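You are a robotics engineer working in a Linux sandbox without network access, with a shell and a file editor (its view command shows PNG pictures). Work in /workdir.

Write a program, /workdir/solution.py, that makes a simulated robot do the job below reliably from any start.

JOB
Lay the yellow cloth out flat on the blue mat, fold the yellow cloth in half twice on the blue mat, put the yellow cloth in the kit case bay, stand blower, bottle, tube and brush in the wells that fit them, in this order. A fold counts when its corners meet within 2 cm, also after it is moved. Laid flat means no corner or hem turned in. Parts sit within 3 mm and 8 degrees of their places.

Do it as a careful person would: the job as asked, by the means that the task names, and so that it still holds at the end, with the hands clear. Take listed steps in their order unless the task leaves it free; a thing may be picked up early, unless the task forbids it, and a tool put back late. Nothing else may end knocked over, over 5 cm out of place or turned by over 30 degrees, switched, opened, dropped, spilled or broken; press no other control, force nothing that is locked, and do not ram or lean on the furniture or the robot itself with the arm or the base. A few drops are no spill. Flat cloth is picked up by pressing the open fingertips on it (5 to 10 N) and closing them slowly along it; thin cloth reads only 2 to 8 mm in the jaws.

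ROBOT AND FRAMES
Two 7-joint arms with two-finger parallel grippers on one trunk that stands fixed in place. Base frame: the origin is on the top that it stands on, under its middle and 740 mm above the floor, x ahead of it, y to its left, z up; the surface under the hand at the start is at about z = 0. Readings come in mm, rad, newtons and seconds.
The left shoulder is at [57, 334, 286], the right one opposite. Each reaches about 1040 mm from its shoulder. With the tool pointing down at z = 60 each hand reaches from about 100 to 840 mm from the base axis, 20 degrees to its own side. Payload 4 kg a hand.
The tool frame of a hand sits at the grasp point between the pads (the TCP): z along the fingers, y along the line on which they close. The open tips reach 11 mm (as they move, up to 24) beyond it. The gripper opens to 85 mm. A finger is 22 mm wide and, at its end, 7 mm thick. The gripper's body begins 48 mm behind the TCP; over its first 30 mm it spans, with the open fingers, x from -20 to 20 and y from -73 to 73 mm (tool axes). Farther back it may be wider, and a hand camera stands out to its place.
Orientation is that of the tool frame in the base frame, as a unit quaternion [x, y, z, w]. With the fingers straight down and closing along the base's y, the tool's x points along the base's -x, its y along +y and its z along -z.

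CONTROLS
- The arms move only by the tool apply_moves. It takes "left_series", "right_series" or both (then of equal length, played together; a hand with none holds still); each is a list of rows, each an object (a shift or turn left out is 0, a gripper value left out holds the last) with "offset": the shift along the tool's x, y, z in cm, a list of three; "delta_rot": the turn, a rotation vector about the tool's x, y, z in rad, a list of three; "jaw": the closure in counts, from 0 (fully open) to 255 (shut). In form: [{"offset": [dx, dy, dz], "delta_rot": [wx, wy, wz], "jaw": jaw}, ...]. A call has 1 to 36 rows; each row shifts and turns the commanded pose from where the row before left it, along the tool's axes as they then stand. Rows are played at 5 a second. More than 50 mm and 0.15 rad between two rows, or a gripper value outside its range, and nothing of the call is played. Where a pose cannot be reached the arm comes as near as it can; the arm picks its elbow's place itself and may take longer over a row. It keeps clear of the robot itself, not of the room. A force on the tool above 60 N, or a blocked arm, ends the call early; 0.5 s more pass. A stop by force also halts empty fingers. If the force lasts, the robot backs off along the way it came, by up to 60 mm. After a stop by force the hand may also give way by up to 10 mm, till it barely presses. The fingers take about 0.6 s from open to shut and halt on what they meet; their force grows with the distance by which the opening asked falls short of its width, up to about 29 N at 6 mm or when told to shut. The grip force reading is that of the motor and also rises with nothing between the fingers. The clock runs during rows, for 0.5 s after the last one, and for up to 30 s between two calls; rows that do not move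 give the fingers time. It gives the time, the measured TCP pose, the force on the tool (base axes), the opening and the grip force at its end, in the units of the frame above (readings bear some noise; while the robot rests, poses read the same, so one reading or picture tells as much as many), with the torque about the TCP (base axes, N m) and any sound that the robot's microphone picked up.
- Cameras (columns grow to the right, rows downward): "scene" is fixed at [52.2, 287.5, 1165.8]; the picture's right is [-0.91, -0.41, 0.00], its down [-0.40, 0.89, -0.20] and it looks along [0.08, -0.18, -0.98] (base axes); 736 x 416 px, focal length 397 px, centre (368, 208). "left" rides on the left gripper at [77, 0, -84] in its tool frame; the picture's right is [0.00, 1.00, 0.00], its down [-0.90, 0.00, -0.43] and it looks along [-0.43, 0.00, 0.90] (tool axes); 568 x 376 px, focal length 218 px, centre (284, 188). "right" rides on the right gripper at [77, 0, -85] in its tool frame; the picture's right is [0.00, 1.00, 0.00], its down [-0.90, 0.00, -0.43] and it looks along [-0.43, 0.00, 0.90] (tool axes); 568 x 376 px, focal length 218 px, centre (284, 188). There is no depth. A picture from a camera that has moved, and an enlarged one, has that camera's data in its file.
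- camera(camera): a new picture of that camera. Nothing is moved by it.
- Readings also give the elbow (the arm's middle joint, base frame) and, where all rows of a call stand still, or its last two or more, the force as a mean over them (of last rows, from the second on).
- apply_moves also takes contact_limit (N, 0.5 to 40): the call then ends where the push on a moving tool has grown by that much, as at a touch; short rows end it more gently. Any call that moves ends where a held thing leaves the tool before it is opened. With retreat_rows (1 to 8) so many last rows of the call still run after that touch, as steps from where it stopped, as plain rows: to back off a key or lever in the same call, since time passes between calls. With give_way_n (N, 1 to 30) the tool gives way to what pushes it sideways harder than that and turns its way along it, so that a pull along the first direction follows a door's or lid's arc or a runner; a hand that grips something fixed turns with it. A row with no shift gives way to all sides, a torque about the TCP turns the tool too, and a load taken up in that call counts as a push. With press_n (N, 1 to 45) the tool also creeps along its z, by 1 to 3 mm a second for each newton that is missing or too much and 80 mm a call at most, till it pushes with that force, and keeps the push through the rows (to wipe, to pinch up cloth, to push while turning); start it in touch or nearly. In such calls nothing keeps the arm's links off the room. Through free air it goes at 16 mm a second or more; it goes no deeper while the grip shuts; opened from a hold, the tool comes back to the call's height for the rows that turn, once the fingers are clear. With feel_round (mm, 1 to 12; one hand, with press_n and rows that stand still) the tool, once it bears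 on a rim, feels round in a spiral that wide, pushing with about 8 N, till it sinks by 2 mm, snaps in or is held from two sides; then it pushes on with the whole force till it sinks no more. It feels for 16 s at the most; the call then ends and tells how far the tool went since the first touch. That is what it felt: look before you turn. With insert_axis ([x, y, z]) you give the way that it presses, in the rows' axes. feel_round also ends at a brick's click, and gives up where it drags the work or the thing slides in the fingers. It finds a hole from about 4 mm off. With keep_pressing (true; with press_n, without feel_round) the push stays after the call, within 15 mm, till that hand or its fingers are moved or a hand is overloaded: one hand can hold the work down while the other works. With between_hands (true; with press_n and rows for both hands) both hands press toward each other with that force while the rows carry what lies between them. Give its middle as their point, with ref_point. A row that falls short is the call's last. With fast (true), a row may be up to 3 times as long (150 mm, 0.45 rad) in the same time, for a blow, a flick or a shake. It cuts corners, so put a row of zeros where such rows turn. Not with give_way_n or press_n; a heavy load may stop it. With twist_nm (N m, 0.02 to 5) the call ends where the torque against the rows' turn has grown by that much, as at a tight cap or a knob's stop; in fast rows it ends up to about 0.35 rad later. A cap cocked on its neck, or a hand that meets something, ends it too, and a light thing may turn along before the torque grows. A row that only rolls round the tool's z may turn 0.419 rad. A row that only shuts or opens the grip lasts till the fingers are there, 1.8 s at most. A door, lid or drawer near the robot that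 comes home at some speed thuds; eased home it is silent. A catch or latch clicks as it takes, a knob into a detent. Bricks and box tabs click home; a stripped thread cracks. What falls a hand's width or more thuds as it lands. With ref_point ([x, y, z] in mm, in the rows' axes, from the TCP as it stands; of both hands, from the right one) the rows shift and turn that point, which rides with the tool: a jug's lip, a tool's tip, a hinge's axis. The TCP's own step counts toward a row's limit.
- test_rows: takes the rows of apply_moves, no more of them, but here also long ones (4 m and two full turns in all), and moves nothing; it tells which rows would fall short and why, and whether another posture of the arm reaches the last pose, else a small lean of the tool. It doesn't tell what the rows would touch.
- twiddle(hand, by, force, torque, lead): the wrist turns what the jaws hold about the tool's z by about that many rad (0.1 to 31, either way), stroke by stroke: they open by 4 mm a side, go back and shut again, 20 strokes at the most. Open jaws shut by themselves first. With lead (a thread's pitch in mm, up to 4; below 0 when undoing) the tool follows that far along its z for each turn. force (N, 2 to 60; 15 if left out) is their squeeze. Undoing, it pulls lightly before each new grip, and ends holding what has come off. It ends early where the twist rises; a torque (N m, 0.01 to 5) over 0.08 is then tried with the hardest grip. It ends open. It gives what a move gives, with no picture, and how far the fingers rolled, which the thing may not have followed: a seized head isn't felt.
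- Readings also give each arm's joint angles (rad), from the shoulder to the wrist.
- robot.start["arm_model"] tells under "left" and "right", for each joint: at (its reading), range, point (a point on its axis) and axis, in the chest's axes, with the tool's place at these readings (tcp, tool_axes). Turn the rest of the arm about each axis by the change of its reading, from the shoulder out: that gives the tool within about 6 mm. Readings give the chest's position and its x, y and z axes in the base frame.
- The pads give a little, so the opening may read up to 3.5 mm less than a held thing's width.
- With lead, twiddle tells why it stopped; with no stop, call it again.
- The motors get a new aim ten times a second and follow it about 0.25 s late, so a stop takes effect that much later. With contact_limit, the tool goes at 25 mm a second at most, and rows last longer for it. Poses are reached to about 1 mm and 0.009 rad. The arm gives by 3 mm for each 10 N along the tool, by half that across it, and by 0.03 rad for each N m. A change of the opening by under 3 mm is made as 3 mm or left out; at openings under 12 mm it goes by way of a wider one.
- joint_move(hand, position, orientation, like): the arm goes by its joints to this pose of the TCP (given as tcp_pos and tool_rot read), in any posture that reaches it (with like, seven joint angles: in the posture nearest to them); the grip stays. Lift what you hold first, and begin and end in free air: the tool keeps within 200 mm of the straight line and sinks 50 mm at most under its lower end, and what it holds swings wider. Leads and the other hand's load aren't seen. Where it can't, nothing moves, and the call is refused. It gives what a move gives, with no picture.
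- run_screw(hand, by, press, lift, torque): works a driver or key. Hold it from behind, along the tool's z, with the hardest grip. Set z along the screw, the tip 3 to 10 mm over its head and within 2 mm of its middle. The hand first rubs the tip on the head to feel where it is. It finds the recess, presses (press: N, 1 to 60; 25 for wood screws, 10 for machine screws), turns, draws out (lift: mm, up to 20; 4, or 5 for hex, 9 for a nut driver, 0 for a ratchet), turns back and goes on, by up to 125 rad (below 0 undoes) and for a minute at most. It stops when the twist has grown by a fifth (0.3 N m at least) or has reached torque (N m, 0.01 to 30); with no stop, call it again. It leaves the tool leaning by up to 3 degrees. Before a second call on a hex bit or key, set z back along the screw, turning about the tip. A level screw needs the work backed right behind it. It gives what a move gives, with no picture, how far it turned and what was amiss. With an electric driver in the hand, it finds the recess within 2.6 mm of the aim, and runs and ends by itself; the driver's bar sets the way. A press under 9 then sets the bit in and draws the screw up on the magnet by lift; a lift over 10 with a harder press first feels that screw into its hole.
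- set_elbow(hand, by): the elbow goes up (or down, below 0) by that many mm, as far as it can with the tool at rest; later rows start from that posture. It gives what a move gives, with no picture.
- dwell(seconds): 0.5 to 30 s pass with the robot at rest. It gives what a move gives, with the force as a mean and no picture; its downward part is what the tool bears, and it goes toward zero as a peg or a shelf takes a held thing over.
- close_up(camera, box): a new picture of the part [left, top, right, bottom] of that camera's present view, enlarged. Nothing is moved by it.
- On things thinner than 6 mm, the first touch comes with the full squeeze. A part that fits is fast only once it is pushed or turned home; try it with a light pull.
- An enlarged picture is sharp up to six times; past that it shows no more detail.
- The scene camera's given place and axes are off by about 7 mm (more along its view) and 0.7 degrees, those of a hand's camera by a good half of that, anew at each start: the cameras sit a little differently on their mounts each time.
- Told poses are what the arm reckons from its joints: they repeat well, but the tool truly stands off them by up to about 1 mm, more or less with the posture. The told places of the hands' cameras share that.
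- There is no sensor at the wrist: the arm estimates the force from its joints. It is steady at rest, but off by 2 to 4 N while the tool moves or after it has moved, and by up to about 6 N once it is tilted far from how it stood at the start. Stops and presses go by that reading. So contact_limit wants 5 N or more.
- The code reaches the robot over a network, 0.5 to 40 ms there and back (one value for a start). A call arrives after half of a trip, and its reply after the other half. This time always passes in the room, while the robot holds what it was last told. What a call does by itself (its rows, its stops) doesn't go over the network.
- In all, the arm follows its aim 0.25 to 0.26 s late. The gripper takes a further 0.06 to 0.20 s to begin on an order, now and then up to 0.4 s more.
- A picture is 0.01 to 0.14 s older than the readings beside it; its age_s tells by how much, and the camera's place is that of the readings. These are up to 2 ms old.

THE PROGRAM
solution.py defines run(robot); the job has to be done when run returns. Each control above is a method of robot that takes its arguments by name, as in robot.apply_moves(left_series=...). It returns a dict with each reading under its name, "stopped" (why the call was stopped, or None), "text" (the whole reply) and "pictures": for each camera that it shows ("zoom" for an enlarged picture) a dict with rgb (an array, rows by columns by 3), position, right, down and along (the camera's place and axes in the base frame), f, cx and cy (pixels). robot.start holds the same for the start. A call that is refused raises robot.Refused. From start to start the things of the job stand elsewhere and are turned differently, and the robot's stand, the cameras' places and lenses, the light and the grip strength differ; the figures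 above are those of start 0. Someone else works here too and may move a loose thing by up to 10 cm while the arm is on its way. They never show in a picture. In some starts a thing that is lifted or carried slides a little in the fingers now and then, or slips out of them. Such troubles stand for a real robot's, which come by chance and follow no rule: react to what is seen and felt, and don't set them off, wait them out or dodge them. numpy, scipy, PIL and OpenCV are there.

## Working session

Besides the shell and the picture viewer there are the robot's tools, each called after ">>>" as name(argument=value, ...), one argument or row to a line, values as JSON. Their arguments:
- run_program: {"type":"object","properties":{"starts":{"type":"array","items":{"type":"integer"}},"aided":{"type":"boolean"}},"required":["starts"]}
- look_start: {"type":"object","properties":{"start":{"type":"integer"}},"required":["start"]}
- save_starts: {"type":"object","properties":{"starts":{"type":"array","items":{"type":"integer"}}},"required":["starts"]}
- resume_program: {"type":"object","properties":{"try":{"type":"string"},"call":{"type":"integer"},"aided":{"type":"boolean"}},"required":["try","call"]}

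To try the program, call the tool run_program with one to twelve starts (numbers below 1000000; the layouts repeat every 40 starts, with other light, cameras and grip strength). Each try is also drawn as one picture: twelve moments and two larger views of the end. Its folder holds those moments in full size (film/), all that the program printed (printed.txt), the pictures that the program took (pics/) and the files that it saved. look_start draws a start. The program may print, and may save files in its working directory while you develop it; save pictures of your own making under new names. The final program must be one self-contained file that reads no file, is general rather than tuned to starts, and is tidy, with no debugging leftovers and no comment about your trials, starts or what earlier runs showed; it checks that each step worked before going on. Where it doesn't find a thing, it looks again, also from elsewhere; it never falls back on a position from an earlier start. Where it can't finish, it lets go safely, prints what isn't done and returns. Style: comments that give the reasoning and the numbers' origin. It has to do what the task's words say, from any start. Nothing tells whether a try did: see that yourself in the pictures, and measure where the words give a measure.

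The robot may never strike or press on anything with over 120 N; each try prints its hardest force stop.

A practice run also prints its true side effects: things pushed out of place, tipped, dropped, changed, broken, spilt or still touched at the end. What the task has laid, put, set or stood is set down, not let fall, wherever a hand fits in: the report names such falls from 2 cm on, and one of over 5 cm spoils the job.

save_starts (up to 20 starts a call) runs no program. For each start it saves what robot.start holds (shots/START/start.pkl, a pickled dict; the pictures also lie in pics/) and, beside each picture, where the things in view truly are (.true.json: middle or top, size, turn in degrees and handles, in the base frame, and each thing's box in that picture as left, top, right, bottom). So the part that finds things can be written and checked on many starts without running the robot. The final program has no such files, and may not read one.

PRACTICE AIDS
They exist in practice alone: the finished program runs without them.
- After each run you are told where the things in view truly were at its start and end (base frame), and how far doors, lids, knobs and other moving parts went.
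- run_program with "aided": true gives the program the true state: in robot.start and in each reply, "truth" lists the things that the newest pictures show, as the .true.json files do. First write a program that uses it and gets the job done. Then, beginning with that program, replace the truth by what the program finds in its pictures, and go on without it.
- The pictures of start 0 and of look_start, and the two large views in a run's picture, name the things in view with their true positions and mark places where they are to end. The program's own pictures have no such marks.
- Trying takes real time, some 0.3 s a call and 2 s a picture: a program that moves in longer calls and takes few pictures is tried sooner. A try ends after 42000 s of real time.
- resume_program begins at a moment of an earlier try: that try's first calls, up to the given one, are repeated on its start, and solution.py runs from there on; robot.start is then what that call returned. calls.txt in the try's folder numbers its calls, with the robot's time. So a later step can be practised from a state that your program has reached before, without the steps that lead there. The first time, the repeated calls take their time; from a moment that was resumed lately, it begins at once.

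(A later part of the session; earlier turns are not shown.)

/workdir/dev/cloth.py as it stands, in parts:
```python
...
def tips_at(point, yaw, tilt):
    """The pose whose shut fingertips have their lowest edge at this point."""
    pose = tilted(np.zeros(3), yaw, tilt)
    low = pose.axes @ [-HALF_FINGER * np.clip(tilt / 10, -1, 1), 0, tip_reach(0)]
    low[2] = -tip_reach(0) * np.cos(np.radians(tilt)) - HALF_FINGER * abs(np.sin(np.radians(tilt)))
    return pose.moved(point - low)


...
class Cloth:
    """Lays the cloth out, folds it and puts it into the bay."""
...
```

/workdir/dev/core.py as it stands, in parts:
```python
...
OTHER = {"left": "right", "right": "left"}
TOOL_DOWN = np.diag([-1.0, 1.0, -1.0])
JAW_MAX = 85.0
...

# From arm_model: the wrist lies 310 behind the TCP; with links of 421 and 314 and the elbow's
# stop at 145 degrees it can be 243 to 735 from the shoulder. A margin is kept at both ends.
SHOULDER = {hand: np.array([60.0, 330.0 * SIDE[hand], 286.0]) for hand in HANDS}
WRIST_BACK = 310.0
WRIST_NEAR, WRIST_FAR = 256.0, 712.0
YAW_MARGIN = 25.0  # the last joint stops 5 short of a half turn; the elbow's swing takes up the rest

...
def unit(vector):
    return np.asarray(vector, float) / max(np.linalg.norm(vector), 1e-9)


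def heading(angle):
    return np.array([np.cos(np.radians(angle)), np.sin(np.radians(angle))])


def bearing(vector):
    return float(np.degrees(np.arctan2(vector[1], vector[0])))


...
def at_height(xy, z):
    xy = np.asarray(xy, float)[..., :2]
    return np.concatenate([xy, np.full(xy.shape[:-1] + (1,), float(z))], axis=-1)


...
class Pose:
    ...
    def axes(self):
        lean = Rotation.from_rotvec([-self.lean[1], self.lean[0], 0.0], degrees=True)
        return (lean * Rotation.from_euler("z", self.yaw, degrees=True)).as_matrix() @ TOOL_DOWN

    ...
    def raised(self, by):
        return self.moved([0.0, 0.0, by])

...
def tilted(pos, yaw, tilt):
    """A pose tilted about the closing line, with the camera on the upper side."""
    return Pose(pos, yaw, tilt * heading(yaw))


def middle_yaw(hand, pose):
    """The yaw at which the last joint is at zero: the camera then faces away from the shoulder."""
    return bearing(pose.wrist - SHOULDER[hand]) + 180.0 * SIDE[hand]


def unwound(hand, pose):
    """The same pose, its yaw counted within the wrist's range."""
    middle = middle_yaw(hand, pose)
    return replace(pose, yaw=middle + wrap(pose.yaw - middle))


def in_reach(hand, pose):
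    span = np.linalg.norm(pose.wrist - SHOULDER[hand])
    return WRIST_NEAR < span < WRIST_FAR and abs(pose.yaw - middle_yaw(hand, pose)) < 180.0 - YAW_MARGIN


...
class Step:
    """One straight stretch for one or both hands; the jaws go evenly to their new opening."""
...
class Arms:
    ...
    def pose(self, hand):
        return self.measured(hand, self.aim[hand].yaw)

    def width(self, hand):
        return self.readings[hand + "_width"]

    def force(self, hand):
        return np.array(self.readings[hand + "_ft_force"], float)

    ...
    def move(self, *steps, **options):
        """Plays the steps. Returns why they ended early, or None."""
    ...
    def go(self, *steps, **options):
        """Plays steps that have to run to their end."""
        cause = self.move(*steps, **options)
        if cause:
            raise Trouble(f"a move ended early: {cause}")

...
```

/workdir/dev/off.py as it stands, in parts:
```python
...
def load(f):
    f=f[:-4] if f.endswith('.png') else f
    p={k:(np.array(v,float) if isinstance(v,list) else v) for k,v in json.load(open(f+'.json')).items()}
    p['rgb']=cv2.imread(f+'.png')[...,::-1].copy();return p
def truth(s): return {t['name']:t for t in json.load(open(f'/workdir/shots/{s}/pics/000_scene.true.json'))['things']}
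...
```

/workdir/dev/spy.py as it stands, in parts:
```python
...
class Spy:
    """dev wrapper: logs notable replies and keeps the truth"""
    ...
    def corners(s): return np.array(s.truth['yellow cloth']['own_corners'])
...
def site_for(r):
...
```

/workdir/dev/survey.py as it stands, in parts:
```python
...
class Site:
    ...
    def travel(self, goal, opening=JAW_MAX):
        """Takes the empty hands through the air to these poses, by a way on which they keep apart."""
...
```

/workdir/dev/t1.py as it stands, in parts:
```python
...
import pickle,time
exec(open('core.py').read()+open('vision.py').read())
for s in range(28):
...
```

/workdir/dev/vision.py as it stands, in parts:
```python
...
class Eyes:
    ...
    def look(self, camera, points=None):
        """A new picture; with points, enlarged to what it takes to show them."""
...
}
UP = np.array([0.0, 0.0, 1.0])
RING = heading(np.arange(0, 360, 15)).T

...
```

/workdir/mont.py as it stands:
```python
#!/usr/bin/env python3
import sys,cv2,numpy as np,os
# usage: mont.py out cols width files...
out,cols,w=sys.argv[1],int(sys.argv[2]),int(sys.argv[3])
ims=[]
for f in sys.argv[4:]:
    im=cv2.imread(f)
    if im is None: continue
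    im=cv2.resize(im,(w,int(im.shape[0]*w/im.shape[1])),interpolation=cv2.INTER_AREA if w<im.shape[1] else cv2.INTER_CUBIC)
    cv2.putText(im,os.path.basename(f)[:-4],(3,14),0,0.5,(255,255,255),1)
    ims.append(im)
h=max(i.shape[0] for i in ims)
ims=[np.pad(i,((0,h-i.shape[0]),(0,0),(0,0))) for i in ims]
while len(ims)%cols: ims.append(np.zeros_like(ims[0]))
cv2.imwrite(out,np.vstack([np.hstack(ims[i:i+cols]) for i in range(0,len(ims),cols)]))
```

>>> run_program(
  starts=[6,20,19,9,14,22,4,18],
  aided=true,
)

```text
start 6: the program ran to its end; ended at 82 s after 70 calls; force stops 0; side effects: none; picture: runs/011_start6/film.png
truly, at the start (base frame, mm): yellow cloth middle [315.0, 42.0, 19.0], its own corners [[336.0, -80.0, 13.0], [301.0, 7.0, 1.0], [380.0, 123.0, 1.0], [253.0, 9.0, 11.0]], 22% lying open; blue mat top [235.0, 60.0, 0.0], turned 90.0 degrees; kit case bay top [377.0, 360.0, 4.0], turned 90.0 degrees; air blower middle [221.0, -201.0, 58.0], turned -140.0 degrees; lens fluid bottle middle [385.0, -224.0, 40.0], turned -7.0 degrees; swab tube middle [321.0, -176.0, 40.0], turned 85.0 degrees; lens brush middle [290.0, -248.0, 37.0], turned 128.0 degrees; kit case middle [345.0, 360.0, 14.0], turned 90.0 degrees
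truly, at the end (base frame, mm): yellow cloth middle [453.0, 48.0, 21.0], its own corners [[411.0, 3.0, 3.0], [464.0, -34.0, 9.0], [451.0, 5.0, 41.0], [488.0, 22.0, 1.0]], 16% lying open; blue mat top [235.0, 60.0, 0.0], turned 90.0 degrees; kit case bay top [377.0, 360.0, 4.0], turned 90.0 degrees; air blower middle [221.0, -201.0, 58.0], turned -140.0 degrees; lens fluid bottle middle [385.0, -224.0, 40.0], turned -7.0 degrees; swab tube middle [321.0, -176.0, 40.0], turned 85.0 degrees; lens brush middle [290.0, -248.0, 37.0], turned 128.0 degrees; kit case middle [345.0, 360.0, 14.0], turned 90.0 degrees
truly, parts that move: brown shipping box lid flap turns from 90 (shut) to 0 (open) degrees: 0 at the start, 0 to 0 on the way, 0 at the end; brown shipping box lid turns from 90 (shut) to 0 (open) degrees: 0 at the start, 0 to 0 on the way, 0 at the end; brown shipping box right lid wing turns from 90 (shut) to 0 (open) degrees: 0 at the start, 0 to 0 on the way, 0 at the end; brown shipping box left lid wing turns from 90 (shut) to 0 (open) degrees: 0 at the start, 0 to 0 on the way, 0 at the end
PINCH 20.0
#27 21s [[336,-80,13],[301,7,1],[380,123,1],[253,9,11]] top 63 open 0.22 area 0.21
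#32 35s pinch {'left': (0.0, 12.1)}
#41 43s [[334,-80,15],[301,7,1],[385,124,1],[242,14,1]] top 61 open 0.25 area 0.26
#46 53s pinch {'left': (0.0, 9.5)}
#55 62s [[334,-80,15],[301,7,1],[390,123,1],[241,15,1]] top 61 open 0.26 area 0.26
#60 70s pinch {'left': (0.8, 12.1)}
[#61 75s] ['left hand out of reach, approached as far as the arm can: row 18 (row 18: joint 6 at its end (1 is at the shoulder); short by 16.0 mm and 0.0 rad)']
#61 75s TROUBLE a move ended early: left hand out of reach, approached as far as the arm can: row 18 (row 18: joint 6 at its end (1 is at the shoulder); short by 16.0 mm and 0.0 rad)
#70 82s [[411,3,3],[464,-34,9],[451,5,41],[488,22,1]] top 68 open 0.16 area 0.16
['[154,341,696]', '[305,-197,601]']

start 20: the program ran to its end; ended at 97 s after 70 calls; force stops 0; side effects: none; picture: runs/011_start20/film.png
truly, at the start (base frame, mm): yellow cloth middle [283.0, 7.0, 20.0], its own corners [[276.0, -119.0, 11.0], [251.0, -23.0, 7.0], [356.0, 127.0, 3.0], [249.0, -24.0, 64.0]], 21% lying open; blue mat top [235.0, 60.0, 0.0], turned 90.0 degrees; kit case bay top [377.0, 360.0, 4.0], turned 90.0 degrees; air blower middle [337.0, -204.0, 58.0], turned 3.0 degrees; lens fluid bottle middle [212.0, -262.0, 40.0], turned -123.0 degrees; swab tube middle [339.0, -299.0, 40.0], turned -65.0 degrees; lens brush middle [266.0, -268.0, 37.0], turned 57.0 degrees; kit case middle [345.0, 360.0, 14.0], turned 90.0 degrees
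truly, at the end (base frame, mm): yellow cloth middle [285.0, 6.0, 18.0], its own corners [[268.0, -127.0, 1.0], [251.0, -21.0, 7.0], [362.0, 134.0, 5.0], [254.0, -29.0, 60.0]], 22% lying open; blue mat top [235.0, 60.0, 0.0], turned 90.0 degrees; kit case bay top [377.0, 360.0, 4.0], turned 90.0 degrees; air blower middle [337.0, -204.0, 58.0], turned 3.0 degrees; lens fluid bottle middle [212.0, -262.0, 40.0], turned -123.0 degrees; swab tube middle [339.0, -299.0, 40.0], turned -65.0 degrees; lens brush middle [266.0, -268.0, 37.0], turned 57.0 degrees; kit case middle [345.0, 360.0, 14.0], turned 90.0 degrees
truly, parts that move: brown shipping box lid flap turns from 90 (shut) to 0 (open) degrees: 0 at the start, 0 to 0 on the way, 0 at the end; brown shipping box lid turns from 90 (shut) to 0 (open) degrees: 0 at the start, 0 to 0 on the way, 0 at the end; brown shipping box right lid wing turns from 90 (shut) to 0 (open) degrees: 0 at the start, 0 to 0 on the way, 0 at the end; brown shipping box left lid wing turns from 90 (shut) to 0 (open) degrees: 0 at the start, 0 to 0 on the way, 0 at the end
PINCH 20.0
#27 22s [[276,-119,11],[251,-23,7],[356,127,3],[249,-24,64]] top 69 open 0.21 area 0.19
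#32 38s pinch {'right': (1.3, 11.6)}
[#33 44s] ['right hand out of reach, approached as far as the arm can: row 16 (row 16: joint 6 at its end (1 is at the shoulder); short by 26.0 mm and 0.017 rad)']
#33 44s TROUBLE a move ended early: right hand out of reach, approached as far as the arm can: row 16 (row 16: joint 6 at its end (1 is at the shoulder); short by 26.0 mm and 0.017 rad)
#42 51s [[272,-123,8],[252,-22,6],[356,127,3],[254,-31,62]] top 67 open 0.21 area 0.20
#47 65s pinch {'left': (0.0, 13.3)}
#56 74s [[268,-124,8],[251,-21,7],[362,134,5],[254,-29,61]] top 65 open 0.22 area 0.21
#61 86s pinch {'right': (0.0, 9.9)}
#70 97s [[268,-127,1],[251,-21,7],[362,134,5],[254,-29,60]] top 65 open 0.22 area 0.21
['[175,388,687]', '[318,-271,613]']

start 19: the program ran to its end; ended at 57 s after 57 calls; force stops 0; side effects: none; picture: runs/011_start19/film.png
truly, at the start (base frame, mm): yellow cloth middle [232.0, 46.0, 17.0], its own corners [[283.0, -97.0, 1.0], [231.0, 4.0, 1.0], [234.0, 138.0, 1.0], [238.0, 13.0, 49.0]], 24% lying open; blue mat top [235.0, 60.0, 0.0], turned 90.0 degrees; kit case bay top [377.0, 360.0, 4.0], turned 90.0 degrees; air blower middle [385.0, -205.0, 58.0], turned -162.0 degrees; lens fluid bottle middle [161.0, -302.0, 40.0], turned -24.0 degrees; swab tube middle [178.0, -149.0, 40.0], turned -163.0 degrees; lens brush middle [298.0, -253.0, 37.0], turned 70.0 degrees; kit case middle [345.0, 360.0, 14.0], turned 90.0 degrees
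truly, at the end (base frame, mm): yellow cloth middle [233.0, 46.0, 16.0], its own corners [[282.0, -99.0, 1.0], [231.0, 4.0, 1.0], [234.0, 138.0, 1.0], [241.0, 13.0, 44.0]], 25% lying open; blue mat top [235.0, 60.0, 0.0], turned 90.0 degrees; kit case bay top [377.0, 360.0, 4.0], turned 90.0 degrees; air blower middle [385.0, -205.0, 58.0], turned -162.0 degrees; lens fluid bottle middle [161.0, -302.0, 40.0], turned -24.0 degrees; swab tube middle [178.0, -149.0, 40.0], turned -163.0 degrees; lens brush middle [298.0, -253.0, 37.0], turned 70.0 degrees; kit case middle [345.0, 360.0, 14.0], turned 90.0 degrees
truly, parts that move: brown shipping box lid flap turns from 90 (shut) to 0 (open) degrees: 0 at the start, 0 to 0 on the way, 0 at the end; brown shipping box lid turns from 90 (shut) to 0 (open) degrees: 0 at the start, 0 to 0 on the way, 0 at the end; brown shipping box right lid wing turns from 90 (shut) to 0 (open) degrees: 0 at the start, 0 to 0 on the way, 0 at the end; brown shipping box left lid wing turns from 90 (shut) to 0 (open) degrees: 0 at the start, 0 to 0 on the way, 0 at the end
PINCH 20.0
#27 21s [[283,-97,1],[231,4,1],[234,138,1],[238,13,49]] top 58 open 0.24 area 0.23
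#32 37s pinch {'right': (0.0, 9.4)}
#41 47s [[282,-99,1],[231,4,1],[234,138,1],[241,13,44]] top 57 open 0.25 area 0.24
#49 52s [[282,-99,1],[231,4,1],[234,138,1],[241,13,44]] top 57 open 0.25 area 0.24
#57 57s [[282,-99,1],[231,4,1],[234,138,1],[241,13,44]] top 57 open 0.25 area 0.24
['[207,439,665]', '[393,-367,541]']

start 9: the program ran to its end; ended at 98 s after 71 calls; force stops 0; side effects: none; picture: runs/011_start9/film.png
truly, at the start (base frame, mm): yellow cloth middle [304.0, 16.0, 18.0], its own corners [[306.0, -109.0, 1.0], [266.0, -16.0, 11.0], [333.0, 63.0, 2.0], [362.0, 23.0, 50.0]], 22% lying open; blue mat top [235.0, 60.0, 0.0], turned 90.0 degrees; kit case bay top [377.0, 360.0, 4.0], turned 90.0 degrees; air blower middle [147.0, -138.0, 58.0], turned 155.0 degrees; lens fluid bottle middle [365.0, -323.0, 40.0], turned 116.0 degrees; swab tube middle [263.0, -244.0, 40.0], turned -110.0 degrees; lens brush middle [350.0, -198.0, 37.0], turned 56.0 degrees; kit case middle [345.0, 360.0, 14.0], turned 90.0 degrees
truly, at the end (base frame, mm): yellow cloth middle [375.0, 56.0, 14.0], its own corners [[384.0, -6.0, 14.0], [351.0, -34.0, 41.0], [311.0, 120.0, 1.0], [336.0, 134.0, 1.0]], 25% lying open; blue mat top [235.0, 60.0, 0.0], turned 90.0 degrees; kit case bay top [377.0, 360.0, 4.0], turned 90.0 degrees; air blower middle [147.0, -138.0, 58.0], turned 155.0 degrees; lens fluid bottle middle [365.0, -323.0, 40.0], turned 116.0 degrees; swab tube middle [263.0, -244.0, 40.0], turned -110.0 degrees; lens brush middle [350.0, -198.0, 37.0], turned 56.0 degrees; kit case middle [345.0, 360.0, 14.0], turned 90.0 degrees
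truly, parts that move: brown shipping box lid flap turns from 90 (shut) to 0 (open) degrees: 0 at the start, 0 to 0 on the way, 0 at the end; brown shipping box lid turns from 90 (shut) to 0 (open) degrees: 0 at the start, 0 to 0 on the way, 0 at the end; brown shipping box right lid wing turns from 90 (shut) to 0 (open) degrees: 0 at the start, 0 to 0 on the way, 0 at the end; brown shipping box left lid wing turns from 90 (shut) to 0 (open) degrees: 0 at the start, 0 to 0 on the way, 0 at the end
PINCH 20.0
#27 22s [[306,-109,1],[266,-16,11],[333,63,2],[362,23,50]] top 66 open 0.22 area 0.22
#32 37s pinch {'right': (0.0, 7.4)}
#41 48s [[303,-112,1],[267,-16,11],[333,63,2],[361,25,50]] top 65 open 0.23 area 0.22
#46 59s pinch {'right': (1.3, 10.7)}
[#47 64s] ['right hand out of reach, approached as far as the arm can: row 15 (row 15: joint 3, 6 at its end (1 is at the shoulder); short by 26.0 mm and 0.0 rad)']
#47 64s TROUBLE a move ended early: right hand out of reach, approached as far as the arm can: row 15 (row 15: joint 3, 6 at its end (1 is at the shoulder); short by 26.0 mm and 0.0 rad)
#56 71s [[326,30,33],[278,60,1],[360,71,2],[384,-25,1]] top 58 open 0.15 area 0.15
#61 86s pinch {'right': (4.0, 7.9)}
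[#62 91s] ['right hand out of reach, approached as far as the arm can: row 14 (row 14: joint 3, 6 at its end (1 is at the shoulder); short by 26.0 mm and 0.0 rad)']
#62 91s TROUBLE a move ended early: right hand out of reach, approached as far as the arm can: row 14 (row 14: joint 3, 6 at its end (1 is at the shoulder); short by 26.0 mm and 0.0 rad)
#71 98s [[384,-6,14],[351,-34,41],[311,120,1],[336,134,1]] top 49 open 0.25 area 0.24
['[235,470,642]', '[306,-198,601]']

start 14: the program ran to its end; ended at 94 s after 71 calls; force stops 0; side effects: none; picture: runs/011_start14/film.png
truly, at the start (base frame, mm): yellow cloth middle [241.0, 30.0, 20.0], its own corners [[245.0, -88.0, 1.0], [227.0, 0.0, 11.0], [276.0, 157.0, 1.0], [225.0, 10.0, 47.0]], 19% lying open; blue mat top [235.0, 60.0, 0.0], turned 90.0 degrees; kit case bay top [377.0, 360.0, 4.0], turned 90.0 degrees; air blower middle [390.0, -135.0, 58.0], turned 34.0 degrees; lens fluid bottle middle [441.0, -220.0, 40.0], turned 33.0 degrees; swab tube middle [324.0, -277.0, 40.0], turned 137.0 degrees; lens brush middle [232.0, -165.0, 37.0], turned 56.0 degrees; kit case middle [345.0, 360.0, 14.0], turned 90.0 degrees
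truly, at the end (base frame, mm): yellow cloth middle [361.0, 39.0, 20.0], its own corners [[423.0, 55.0, 31.0], [385.0, 77.0, 12.0], [445.0, 55.0, 2.0], [285.0, 51.0, 1.0]], 18% lying open; blue mat top [235.0, 60.0, 0.0], turned 90.0 degrees; kit case bay top [377.0, 360.0, 4.0], turned 90.0 degrees; air blower middle [390.0, -135.0, 58.0], turned 34.0 degrees; lens fluid bottle middle [441.0, -220.0, 40.0], turned 33.0 degrees; swab tube middle [324.0, -277.0, 40.0], turned 137.0 degrees; lens brush middle [232.0, -165.0, 37.0], turned 56.0 degrees; kit case middle [345.0, 360.0, 14.0], turned 90.0 degrees
truly, parts that move: brown shipping box lid flap turns from 90 (shut) to 0 (open) degrees: 0 at the start, 0 to 0 on the way, 0 at the end; brown shipping box lid turns from 90 (shut) to 0 (open) degrees: 0 at the start, 0 to 0 on the way, 0 at the end; brown shipping box right lid wing turns from 90 (shut) to 0 (open) degrees: 0 at the start, 0 to 0 on the way, 0 at the end; brown shipping box left lid wing turns from 90 (shut) to 0 (open) degrees: 0 at the start, 0 to 0 on the way, 0 at the end
PINCH 28.0
#27 21s [[245,-88,1],[227,0,11],[276,157,1],[225,10,47]] top 71 open 0.19 area 0.18
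#32 37s pinch {'right': (8.0, 14.8)}
[#33 38s] ['stopped in row 4 (right hand): the held thing left the tool; the commanded pose is now the measured one']
#33 38s TROUBLE a move ended early: stopped in row 4 (right hand): the held thing left the tool; the commanded pose is now the measured one
#42 47s [[250,-94,6],[225,-1,10],[277,159,1],[222,-2,34]] top 49 open 0.21 area 0.20
#47 64s pinch {'right': (8.0, 14.2)}
[#48 69s] ['right hand out of reach, approached as far as the arm can: row 18 (row 18: joint 3, 6 at its end (1 is at the shoulder); short by 26.0 mm and 0.0 rad)']
#48 69s TROUBLE a move ended early: right hand out of reach, approached as far as the arm can: row 18 (row 18: joint 3, 6 at its end (1 is at the shoulder); short by 26.0 mm and 0.0 rad)
#57 76s [[420,55,40],[383,74,16],[442,50,1],[290,60,1]] top 66 open 0.17 area 0.17
#62 86s pinch {'right': (0.0, 9.9)}
#71 94s [[423,55,31],[385,77,12],[445,55,2],[285,51,1]] top 61 open 0.18 area 0.18
['[224,459,652]', '[307,-193,599]']

start 22: the program ran to its end; ended at 89 s after 72 calls; force stops 0; side effects: none; picture: runs/011_start22/film.png
truly, at the start (base frame, mm): yellow cloth middle [237.0, 47.0, 20.0], its own corners [[214.0, -73.0, 1.0], [209.0, 23.0, 12.0], [309.0, 171.0, 1.0], [198.0, 21.0, 28.0]], 17% lying open; blue mat top [235.0, 60.0, 0.0], turned 90.0 degrees; kit case bay top [377.0, 360.0, 4.0], turned 90.0 degrees; air blower middle [314.0, -291.0, 58.0], turned 31.0 degrees; lens fluid bottle middle [206.0, -138.0, 40.0], turned 60.0 degrees; swab tube middle [307.0, -122.0, 40.0], turned -112.0 degrees; lens brush middle [395.0, -195.0, 37.0], turned 81.0 degrees; kit case middle [345.0, 360.0, 14.0], turned 90.0 degrees; brown shipping box lid flap middle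 [315.0, 643.0, 2.0], turned to 0.0 degrees (shut 90.0, open 0.0)
truly, at the end (base frame, mm): yellow cloth middle [361.0, 12.0, 17.0], its own corners [[304.0, 33.0, 20.0], [307.0, 31.0, 4.0], [276.0, 43.0, 2.0], [386.0, -26.0, 1.0]], 20% lying open; blue mat top [235.0, 60.0, 0.0], turned 90.0 degrees; kit case bay top [377.0, 360.0, 4.0], turned 90.0 degrees; air blower middle [314.0, -291.0, 58.0], turned 31.0 degrees; lens fluid bottle middle [206.0, -138.0, 40.0], turned 60.0 degrees; swab tube middle [307.0, -122.0, 40.0], turned -112.0 degrees; lens brush middle [395.0, -195.0, 37.0], turned 81.0 degrees; kit case middle [345.0, 360.0, 14.0], turned 90.0 degrees
truly, parts that move: brown shipping box lid flap turns from 90 (shut) to 0 (open) degrees: 0 at the start, 0 to 0 on the way, 0 at the end; brown shipping box lid turns from 90 (shut) to 0 (open) degrees: 0 at the start, 0 to 0 on the way, 0 at the end; brown shipping box right lid wing turns from 90 (shut) to 0 (open) degrees: 0 at the start, 0 to 0 on the way, 0 at the end; brown shipping box left lid wing turns from 90 (shut) to 0 (open) degrees: 0 at the start, 0 to 0 on the way, 0 at the end
PINCH 28.0
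#27 22s [[214,-73,1],[209,23,12],[309,171,1],[198,21,28]] top 65 open 0.17 area 0.16
#32 32s pinch {'left': (1.5, 15.5)}
[#33 37s] ['left hand out of reach, approached as far as the arm can: row 18 (row 18: joint 6 at its end (1 is at the shoulder); short by 16.0 mm and 0.017 rad)']
#33 37s TROUBLE a move ended early: left hand out of reach, approached as far as the arm can: row 18 (row 18: joint 6 at its end (1 is at the shoulder); short by 16.0 mm and 0.017 rad)
#42 44s [[416,6,1],[494,49,1],[407,186,9],[548,63,-1]] top 80 open 0.19 area 0.18
#47 58s pinch {'left': (6.7, 8.1)}
[#48 62s] ['left hand out of reach, approached as far as the arm can: row 18 (row 18: joint 6 at its end (1 is at the shoulder); short by 16.0 mm and 0.0 rad)']
#48 62s TROUBLE a move ended early: left hand out of reach, approached as far as the arm can: row 18 (row 18: joint 6 at its end (1 is at the shoulder); short by 16.0 mm and 0.0 rad)
#57 69s [[498,88,1],[347,31,8],[391,-5,1],[414,41,1]] top 48 open 0.21 area 0.20
#62 79s pinch {'right': (1.5, 8.4)}
[#63 82s] ['right hand out of reach, approached as far as the arm can: row 13 (row 13: joint 6 at its end (1 is at the shoulder); short by 8.0 mm and 0.0 rad)']
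#63 82s TROUBLE a move ended early: right hand out of reach, approached as far as the arm can: row 13 (row 13: joint 6 at its end (1 is at the shoulder); short by 8.0 mm and 0.0 rad)
#72 89s [[304,33,20],[307,31,4],[276,43,2],[386,-26,1]] top 60 open 0.2 area 0.19
['[156,341,696]', '[324,-274,609]']

start 4: the program ran to its end; ended at 55 s after 57 calls; force stops 0; side effects: none; picture: runs/011_start4/film.png
truly, at the start (base frame, mm): yellow cloth middle [285.0, 27.0, 18.0], its own corners [[267.0, -112.0, 1.0], [261.0, 0.0, 1.0], [373.0, 108.0, 1.0], [237.0, 2.0, 38.0]], 22% lying open; blue mat top [235.0, 60.0, 0.0], turned 90.0 degrees; kit case bay top [377.0, 360.0, 4.0], turned 90.0 degrees; air blower middle [192.0, -271.0, 58.0], turned -70.0 degrees; lens fluid bottle middle [250.0, -170.0, 40.0], turned -110.0 degrees; swab tube middle [285.0, -221.0, 40.0], turned -170.0 degrees; lens brush middle [298.0, -118.0, 37.0], turned 76.0 degrees; kit case middle [345.0, 360.0, 14.0], turned 90.0 degrees
truly, at the end (base frame, mm): yellow cloth middle [285.0, 27.0, 17.0], its own corners [[266.0, -114.0, 1.0], [261.0, 0.0, 1.0], [373.0, 108.0, 1.0], [235.0, 4.0, 35.0]], 23% lying open; blue mat top [235.0, 60.0, 0.0], turned 90.0 degrees; kit case bay top [377.0, 360.0, 4.0], turned 90.0 degrees; air blower middle [192.0, -271.0, 58.0], turned -70.0 degrees; lens fluid bottle middle [250.0, -170.0, 40.0], turned -110.0 degrees; swab tube middle [285.0, -221.0, 40.0], turned -170.0 degrees; lens brush middle [298.0, -118.0, 37.0], turned 76.0 degrees; kit case middle [345.0, 360.0, 14.0], turned 90.0 degrees
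truly, parts that move: brown shipping box lid flap turns from 90 (shut) to 0 (open) degrees: 0 at the start, 0 to 0 on the way, 0 at the end; brown shipping box lid turns from 90 (shut) to 0 (open) degrees: 0 at the start, 0 to 0 on the way, 0 at the end; brown shipping box right lid wing turns from 90 (shut) to 0 (open) degrees: 0 at the start, 0 to 0 on the way, 0 at the end; brown shipping box left lid wing turns from 90 (shut) to 0 (open) degrees: 0 at the start, 0 to 0 on the way, 0 at the end
PINCH 28.0
#27 21s [[267,-112,1],[261,0,1],[373,108,1],[237,2,38]] top 58 open 0.22 area 0.22
#32 33s pinch {'right': (0.0, 7.0)}
#41 45s [[266,-114,1],[261,0,1],[373,108,1],[235,4,35]] top 58 open 0.23 area 0.23
#49 50s [[266,-114,1],[261,0,1],[373,108,1],[235,4,35]] top 58 open 0.23 area 0.23
#57 55s [[266,-114,1],[261,0,1],[373,108,1],[235,4,35]] top 58 open 0.23 area 0.23
['[165,367,692]', '[392,-366,543]']

start 18: the program ran to its end; ended at 100 s after 73 calls; force stops 0; side effects: none; picture: runs/011_start18/film.png
truly, at the start (base frame, mm): yellow cloth middle [199.0, 33.0, 16.0], its own corners [[263.0, -73.0, 18.0], [191.0, -13.0, 6.0], [246.0, 148.0, 3.0], [133.0, -23.0, 1.0]], 27% lying open; blue mat top [185.0, 60.0, 0.0], turned 90.0 degrees; kit case bay top [327.0, 360.0, 4.0], turned 90.0 degrees; air blower middle [220.0, -304.0, 58.0], turned -134.0 degrees; lens fluid bottle middle [309.0, -195.0, 40.0], turned 100.0 degrees; swab tube middle [293.0, -273.0, 40.0], turned 168.0 degrees; lens brush middle [365.0, -194.0, 37.0], turned 74.0 degrees; kit case middle [295.0, 360.0, 14.0], turned 90.0 degrees
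truly, at the end (base frame, mm): yellow cloth middle [295.0, 44.0, 10.0], its own corners [[224.0, 123.0, 7.0], [158.0, -23.0, 1.0], [237.0, 30.0, 1.0], [368.0, 65.0, 3.0]], 40% lying open; blue mat top [185.0, 60.0, 0.0], turned 90.0 degrees; kit case bay top [327.0, 360.0, 4.0], turned 90.0 degrees; air blower middle [220.0, -304.0, 58.0], turned -134.0 degrees; lens fluid bottle middle [309.0, -195.0, 40.0], turned 100.0 degrees; swab tube middle [293.0, -273.0, 40.0], turned 168.0 degrees; lens brush middle [365.0, -194.0, 37.0], turned 74.0 degrees; kit case middle [295.0, 360.0, 14.0], turned 90.0 degrees
truly, parts that move: brown shipping box lid flap turns from 90 (shut) to 0 (open) degrees: 0 at the start, 0 to 0 on the way, 0 at the end; brown shipping box lid turns from 90 (shut) to 0 (open) degrees: 0 at the start, 0 to 0 on the way, 0 at the end; brown shipping box right lid wing turns from 90 (shut) to 0 (open) degrees: 0 at the start, 0 to 0 on the way, 0 at the end; brown shipping box left lid wing turns from 90 (shut) to 0 (open) degrees: 0 at the start, 0 to 0 on the way, 0 at the end
PINCH 28.0
#27 21s [[263,-73,18],[191,-13,6],[246,148,3],[133,-23,1]] top 56 open 0.27 area 0.27
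#32 36s pinch {'right': (1.6, 6.3)}
[#33 41s] ['right hand out of reach, approached as far as the arm can: row 16 (row 16: joint 3, 6 at its end (1 is at the shoulder); short by 18.0 mm and 0.0 rad)']
#33 41s TROUBLE a move ended early: right hand out of reach, approached as far as the arm can: row 16 (row 16: joint 3, 6 at its end (1 is at the shoulder); short by 18.0 mm and 0.0 rad)
#42 48s [[428,-7,16],[379,79,4],[378,111,1],[381,76,1]] top 83 open 0.15 area 0.13
#47 63s pinch {'right': (7.8, 10.0)}
[#48 67s] ['right hand out of reach, approached as far as the arm can: row 16 (row 16: joint 3, 6 at its end (1 is at the shoulder); short by 17.0 mm and 0.0 rad)']
#48 67s TROUBLE a move ended early: right hand out of reach, approached as far as the arm can: row 16 (row 16: joint 3, 6 at its end (1 is at the shoulder); short by 17.0 mm and 0.0 rad)
#57 74s [[485,68,13],[330,121,4],[328,51,1],[346,3,1]] top 55 open 0.24 area 0.24
#62 83s pinch {'left': (1.6, 9.3)}
#73 100s [[224,123,7],[158,-23,1],[237,30,1],[368,65,3]] top 40 open 0.4 area 0.42
['[188,472,661]', '[253,-196,635]']
```

```bash
cd /workdir; python3 -c "
import pickle,numpy as np
d=pickle.load(open('shots/0/start.pkl','rb'))['arm_model']
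for h in('left','right'):
    print(h,{k:v for k,v in d[h].items() if k!='joints'} if 'joints' in d[h] else d[h])
    for j in d[h].get('joints',[]): print('  ',j)
"; ./mont.py pics/a.png 4 450 runs/011_start{6,19,4,18}/o?.png
```

```text
left {'at': [-0.6531, 0.62553, -1.28125, 1.66609, 0.61697, 1.32436, 2.40541], 'range': [[-3.05433, 3.05433], [-2.19911, 2.19911], [-3.05433, 3.05433], [0.03491, 2.53073], [-3.05433, 3.05433], [-2.04204, 2.04204], [-3.05433, 3.05433]], 'point': [[60.0, 330.0, -128.3], [56.7, 334.3, 0.0], [150.7, 414.2, 170.6], [245.7, 484.6, 344.7], [392.6, 344.4, 297.5], [468.6, 275.2, 271.7], [468.6, 275.1, 104.2]], 'axis': [[0.0, 0.0, -1.0], [-0.6077, 0.7942, 0.0], [0.465, 0.3559, 0.8106], [0.4434, 0.6989, -0.5612], [0.7186, -0.6514, -0.2436], [0.6716, 0.7409, 0.0], [0.0002, -0.0003, -1.0]], 'slides': [False, False, False, False, False, False, False], 'tcp': [468.6, 275.0, -37.8], 'tool_axes': [[-1.0, 0.0003, -0.0002], [0.0003, 1.0, -0.0003], [0.0002, -0.0003, -1.0]]}
right {'at': [0.32777, 0.46391, -0.39322, 1.46293, 0.18309, 1.24913, 2.40454], 'range': [[-3.05433, 3.05433], [-2.19911, 2.19911], [-3.05433, 3.05433], [0.03491, 2.53073], [-3.05433, 3.05433], [-2.04204, 2.04204], [-3.05433, 3.05433]], 'point': [[60.0, -330.0, -128.3], [61.7, -335.1, 0.0], [152.9, -310.8, 188.2], [238.0, -275.7, 377.4], [380.1, -137.3, 313.0], [454.2, -69.3, 279.7], [454.4, -69.2, 112.2]], 'axis': [[0.0, 0.0, 1.0], [-0.3219, 0.9468, 0.0], [-0.4236, -0.144, -0.8944], [-0.6217, 0.7643, 0.1714], [-0.7006, -0.6405, 0.3145], [-0.6751, 0.7377, -0.0014], [-0.0022, 0.0, 1.0]], 'slides': [False, False, False, False, False, False, False], 'tcp': [454.8, -69.2, -29.8], 'tool_axes': [[-1.0, -0.0041, -0.0022], [-0.0041, 1.0, 0.0], [0.0022, 0.0, -1.0]]}
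```

View /workdir/pics/a.png

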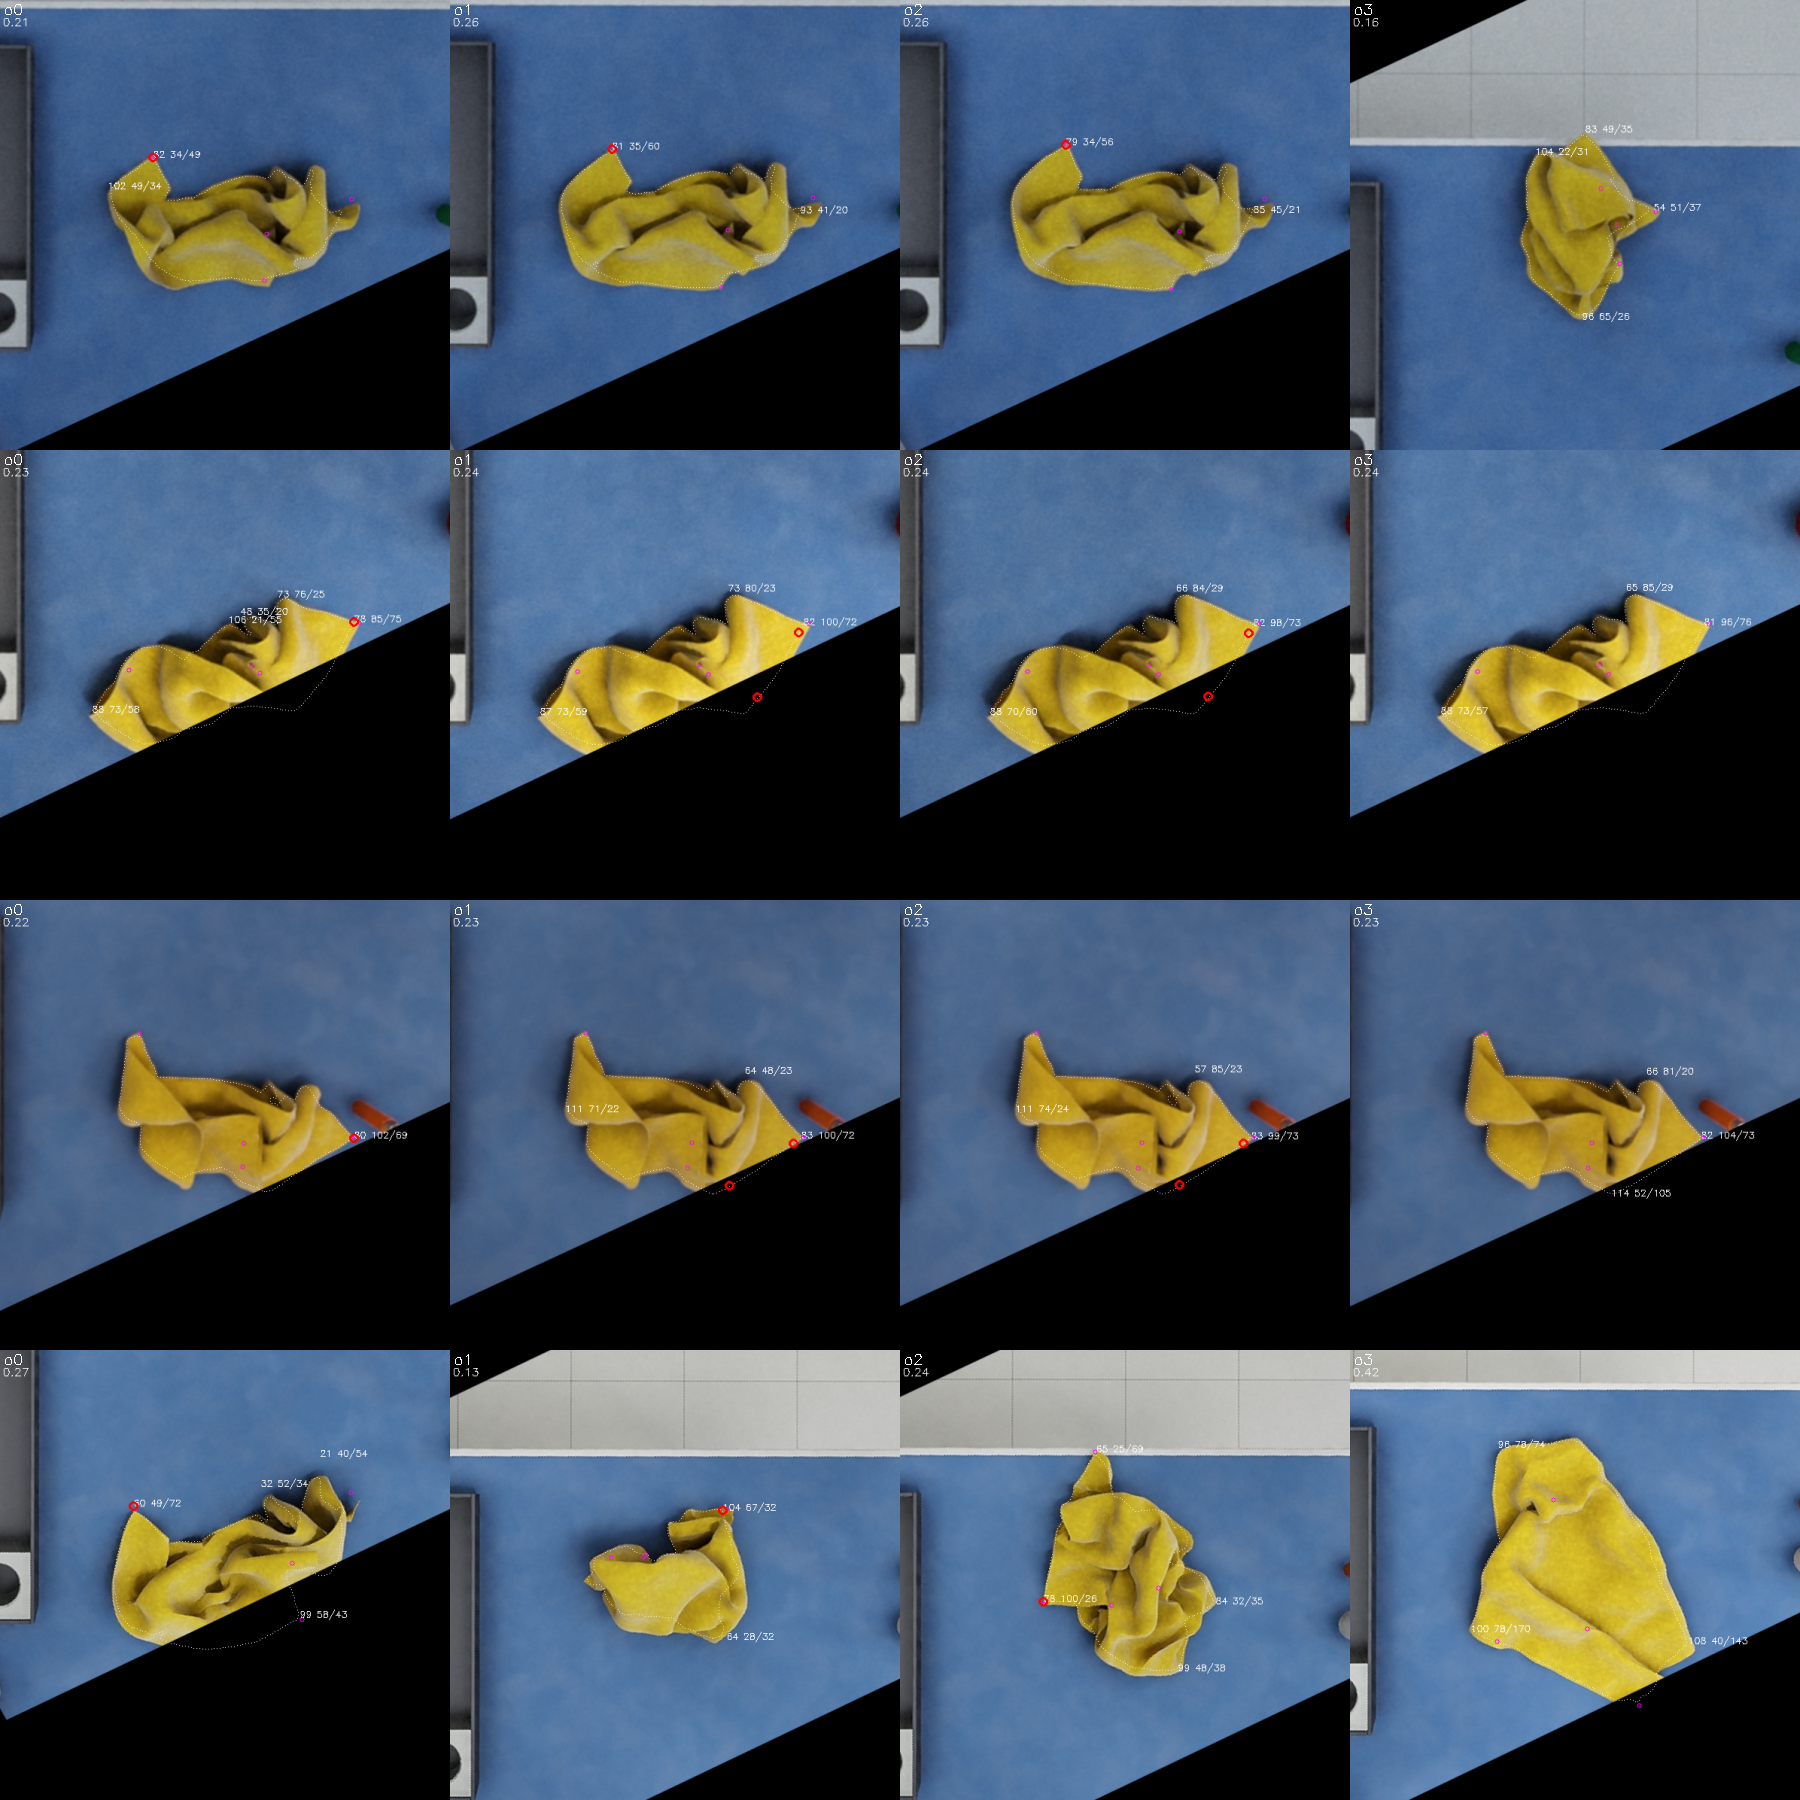

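```bash
cd /workdir/dev; python3 - <<'EOF'
s=open('core.py').read()
s=s.replace('''    span = np.linalg.norm(pose.wrist - SHOULDER[hand])
    return WRIST_NEAR < span < WRIST_FAR and abs(pose.yaw - middle_yaw(hand, pose)) < 180.0 - YAW_MARGIN
''','''    """Whether the arm takes this pose with its elbow up and all joints well within their ranges."""
    reach = pose.wrist - SHOULDER[hand]
    span = np.linalg.norm(reach)
    if not WRIST_NEAR < span < WRIST_FAR or abs(pose.yaw - middle_yaw(hand, pose)) > 180.0 - YAW_MARGIN:
        return False
    along, up = reach / span, unit(UP - reach * reach[2] / span ** 2)
    share = (span ** 2 + FOREARM ** 2 - UPPER_ARM ** 2) / (2 * span * FOREARM)
    forearm = share * along - np.sqrt(1 - share ** 2) * up
    return forearm @ pose.axes[:, 2] > np.cos(np.radians(WRIST_BEND))
''')
s=s.replace('''WRIST_BACK = 310.0
''','''UPPER_ARM, FOREARM, WRIST_BACK = 421.0, 314.0, 310.0
''').replace('''YAW_MARGIN = 25.0 ''','''WRIST_BEND = 108.0  # the sixth joint stops at 117
YAW_MARGIN = 25.0  ''').replace("TOOL_DOWN = np.diag","UP = np.array([0.0, 0.0, 1.0])\nTOOL_DOWN = np.diag").replace("with links of 421 and 314 and the elbow's\n# stop","with these links and the elbow's\n# stop")
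open('core.py','w').write(s)
s=open('vision.py').read()
s=s.replace("UP = np.array([0.0, 0.0, 1.0])\n","")
open('vision.py','w').write(s)
EOF
cat > e8.py <<'EOF'
def snap(r,hand,name,box=(214,170,354,263)):
    cv2.imwrite(name+'.png',r.close_up(camera=hand,box=list(box))['pictures']['zoom']['rgb'][...,::-1])
def run(robot):
    r=Spy(robot);s=site_for(r);c=Cloth(s);a=s.arms
    o=c.look();T=SPY.corners()
    q=min(o.corners,key=lambda q:np.linalg.norm(q.tip-T[0,:2]))
    v=int(r.truth['air blower']['centre'][0])
    e=q.before if q.before.length>q.after.length else q.after
    al=e.along if e is q.after else -e.along
    s.travel({'left':tilted([430,350,350],25,20)})
    trials=[('diag',20,8,2,5),('diag',28,8,2,5),('edge',20,3,2,5),('edge',28,3,2,5),('edge',28,-4,2,5),('edge',40,3,2,5),('edge',28,3,1,10),('edge',28,3,3.5,10)]
    for k,(kind,w,bite,press,rows) in enumerate(trials):
        tip=SPY.corners()[0,:2]
        if kind=='diag': P=tip+(bite+w/2)*q.inward;n=q.inward
        else: P=tip+16*al+(bite+w/2)*e.inward;n=e.inward
        # camera on the tip's side where it can be
        opts=[unwound('right',tips_at(at_height(P,0),bearing(n)+sd,t)) for t in(0,15,-15) for sd in sorted((90,-90),key=lambda sd:-heading(bearing(n)+sd)@al)]
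        p=[p for p in opts if in_reach('right',p)][0]
        if k==0 or abs(p.yaw-a.aim['right'].yaw)>70: s.travel({'right':p.raised(60)},w)
        a.go(Step({'right':p.raised(30)},{'right':w},rows=2),Step({'right':p.raised(6)},speed=100),Step({'right':p.raised(-press-.6)},speed=30),Step(rows=2))
        f0=a.force('right')[2];w0=a.width('right');snap(r,'right',f't{k}a')
        a.go(Step({'right':p.raised(-press)},{'right':0},rows=rows),Step(rows=2));f1=a.force('right')[2];w1=a.width('right');g=a.readings['right_finger_force'];snap(r,'right',f't{k}b')
        a.move(Step({'right':p.raised(25)},speed=60));snap(r,'right',f't{k}c');z=SPY.corners()[0,2]
        print(kind,w,bite,press,rows,'| F',f0,f1,'w',w0,w1,a.width('right'),'grip',g,'corner z',z)
        a.move(Step({'right':p.raised(-2)},speed=40),Step({'right':p.raised(-2.6)},{'right':w+4},rows=6),Step(rows=1),Step({'right':p.raised(8)},speed=30),Step({'right':p.raised(25)}));snap(r,'right',f't{k}d',(184,160,384,293))
EOF
../mk core vision survey outline cloth spy e8
```

```text
(no output)
```

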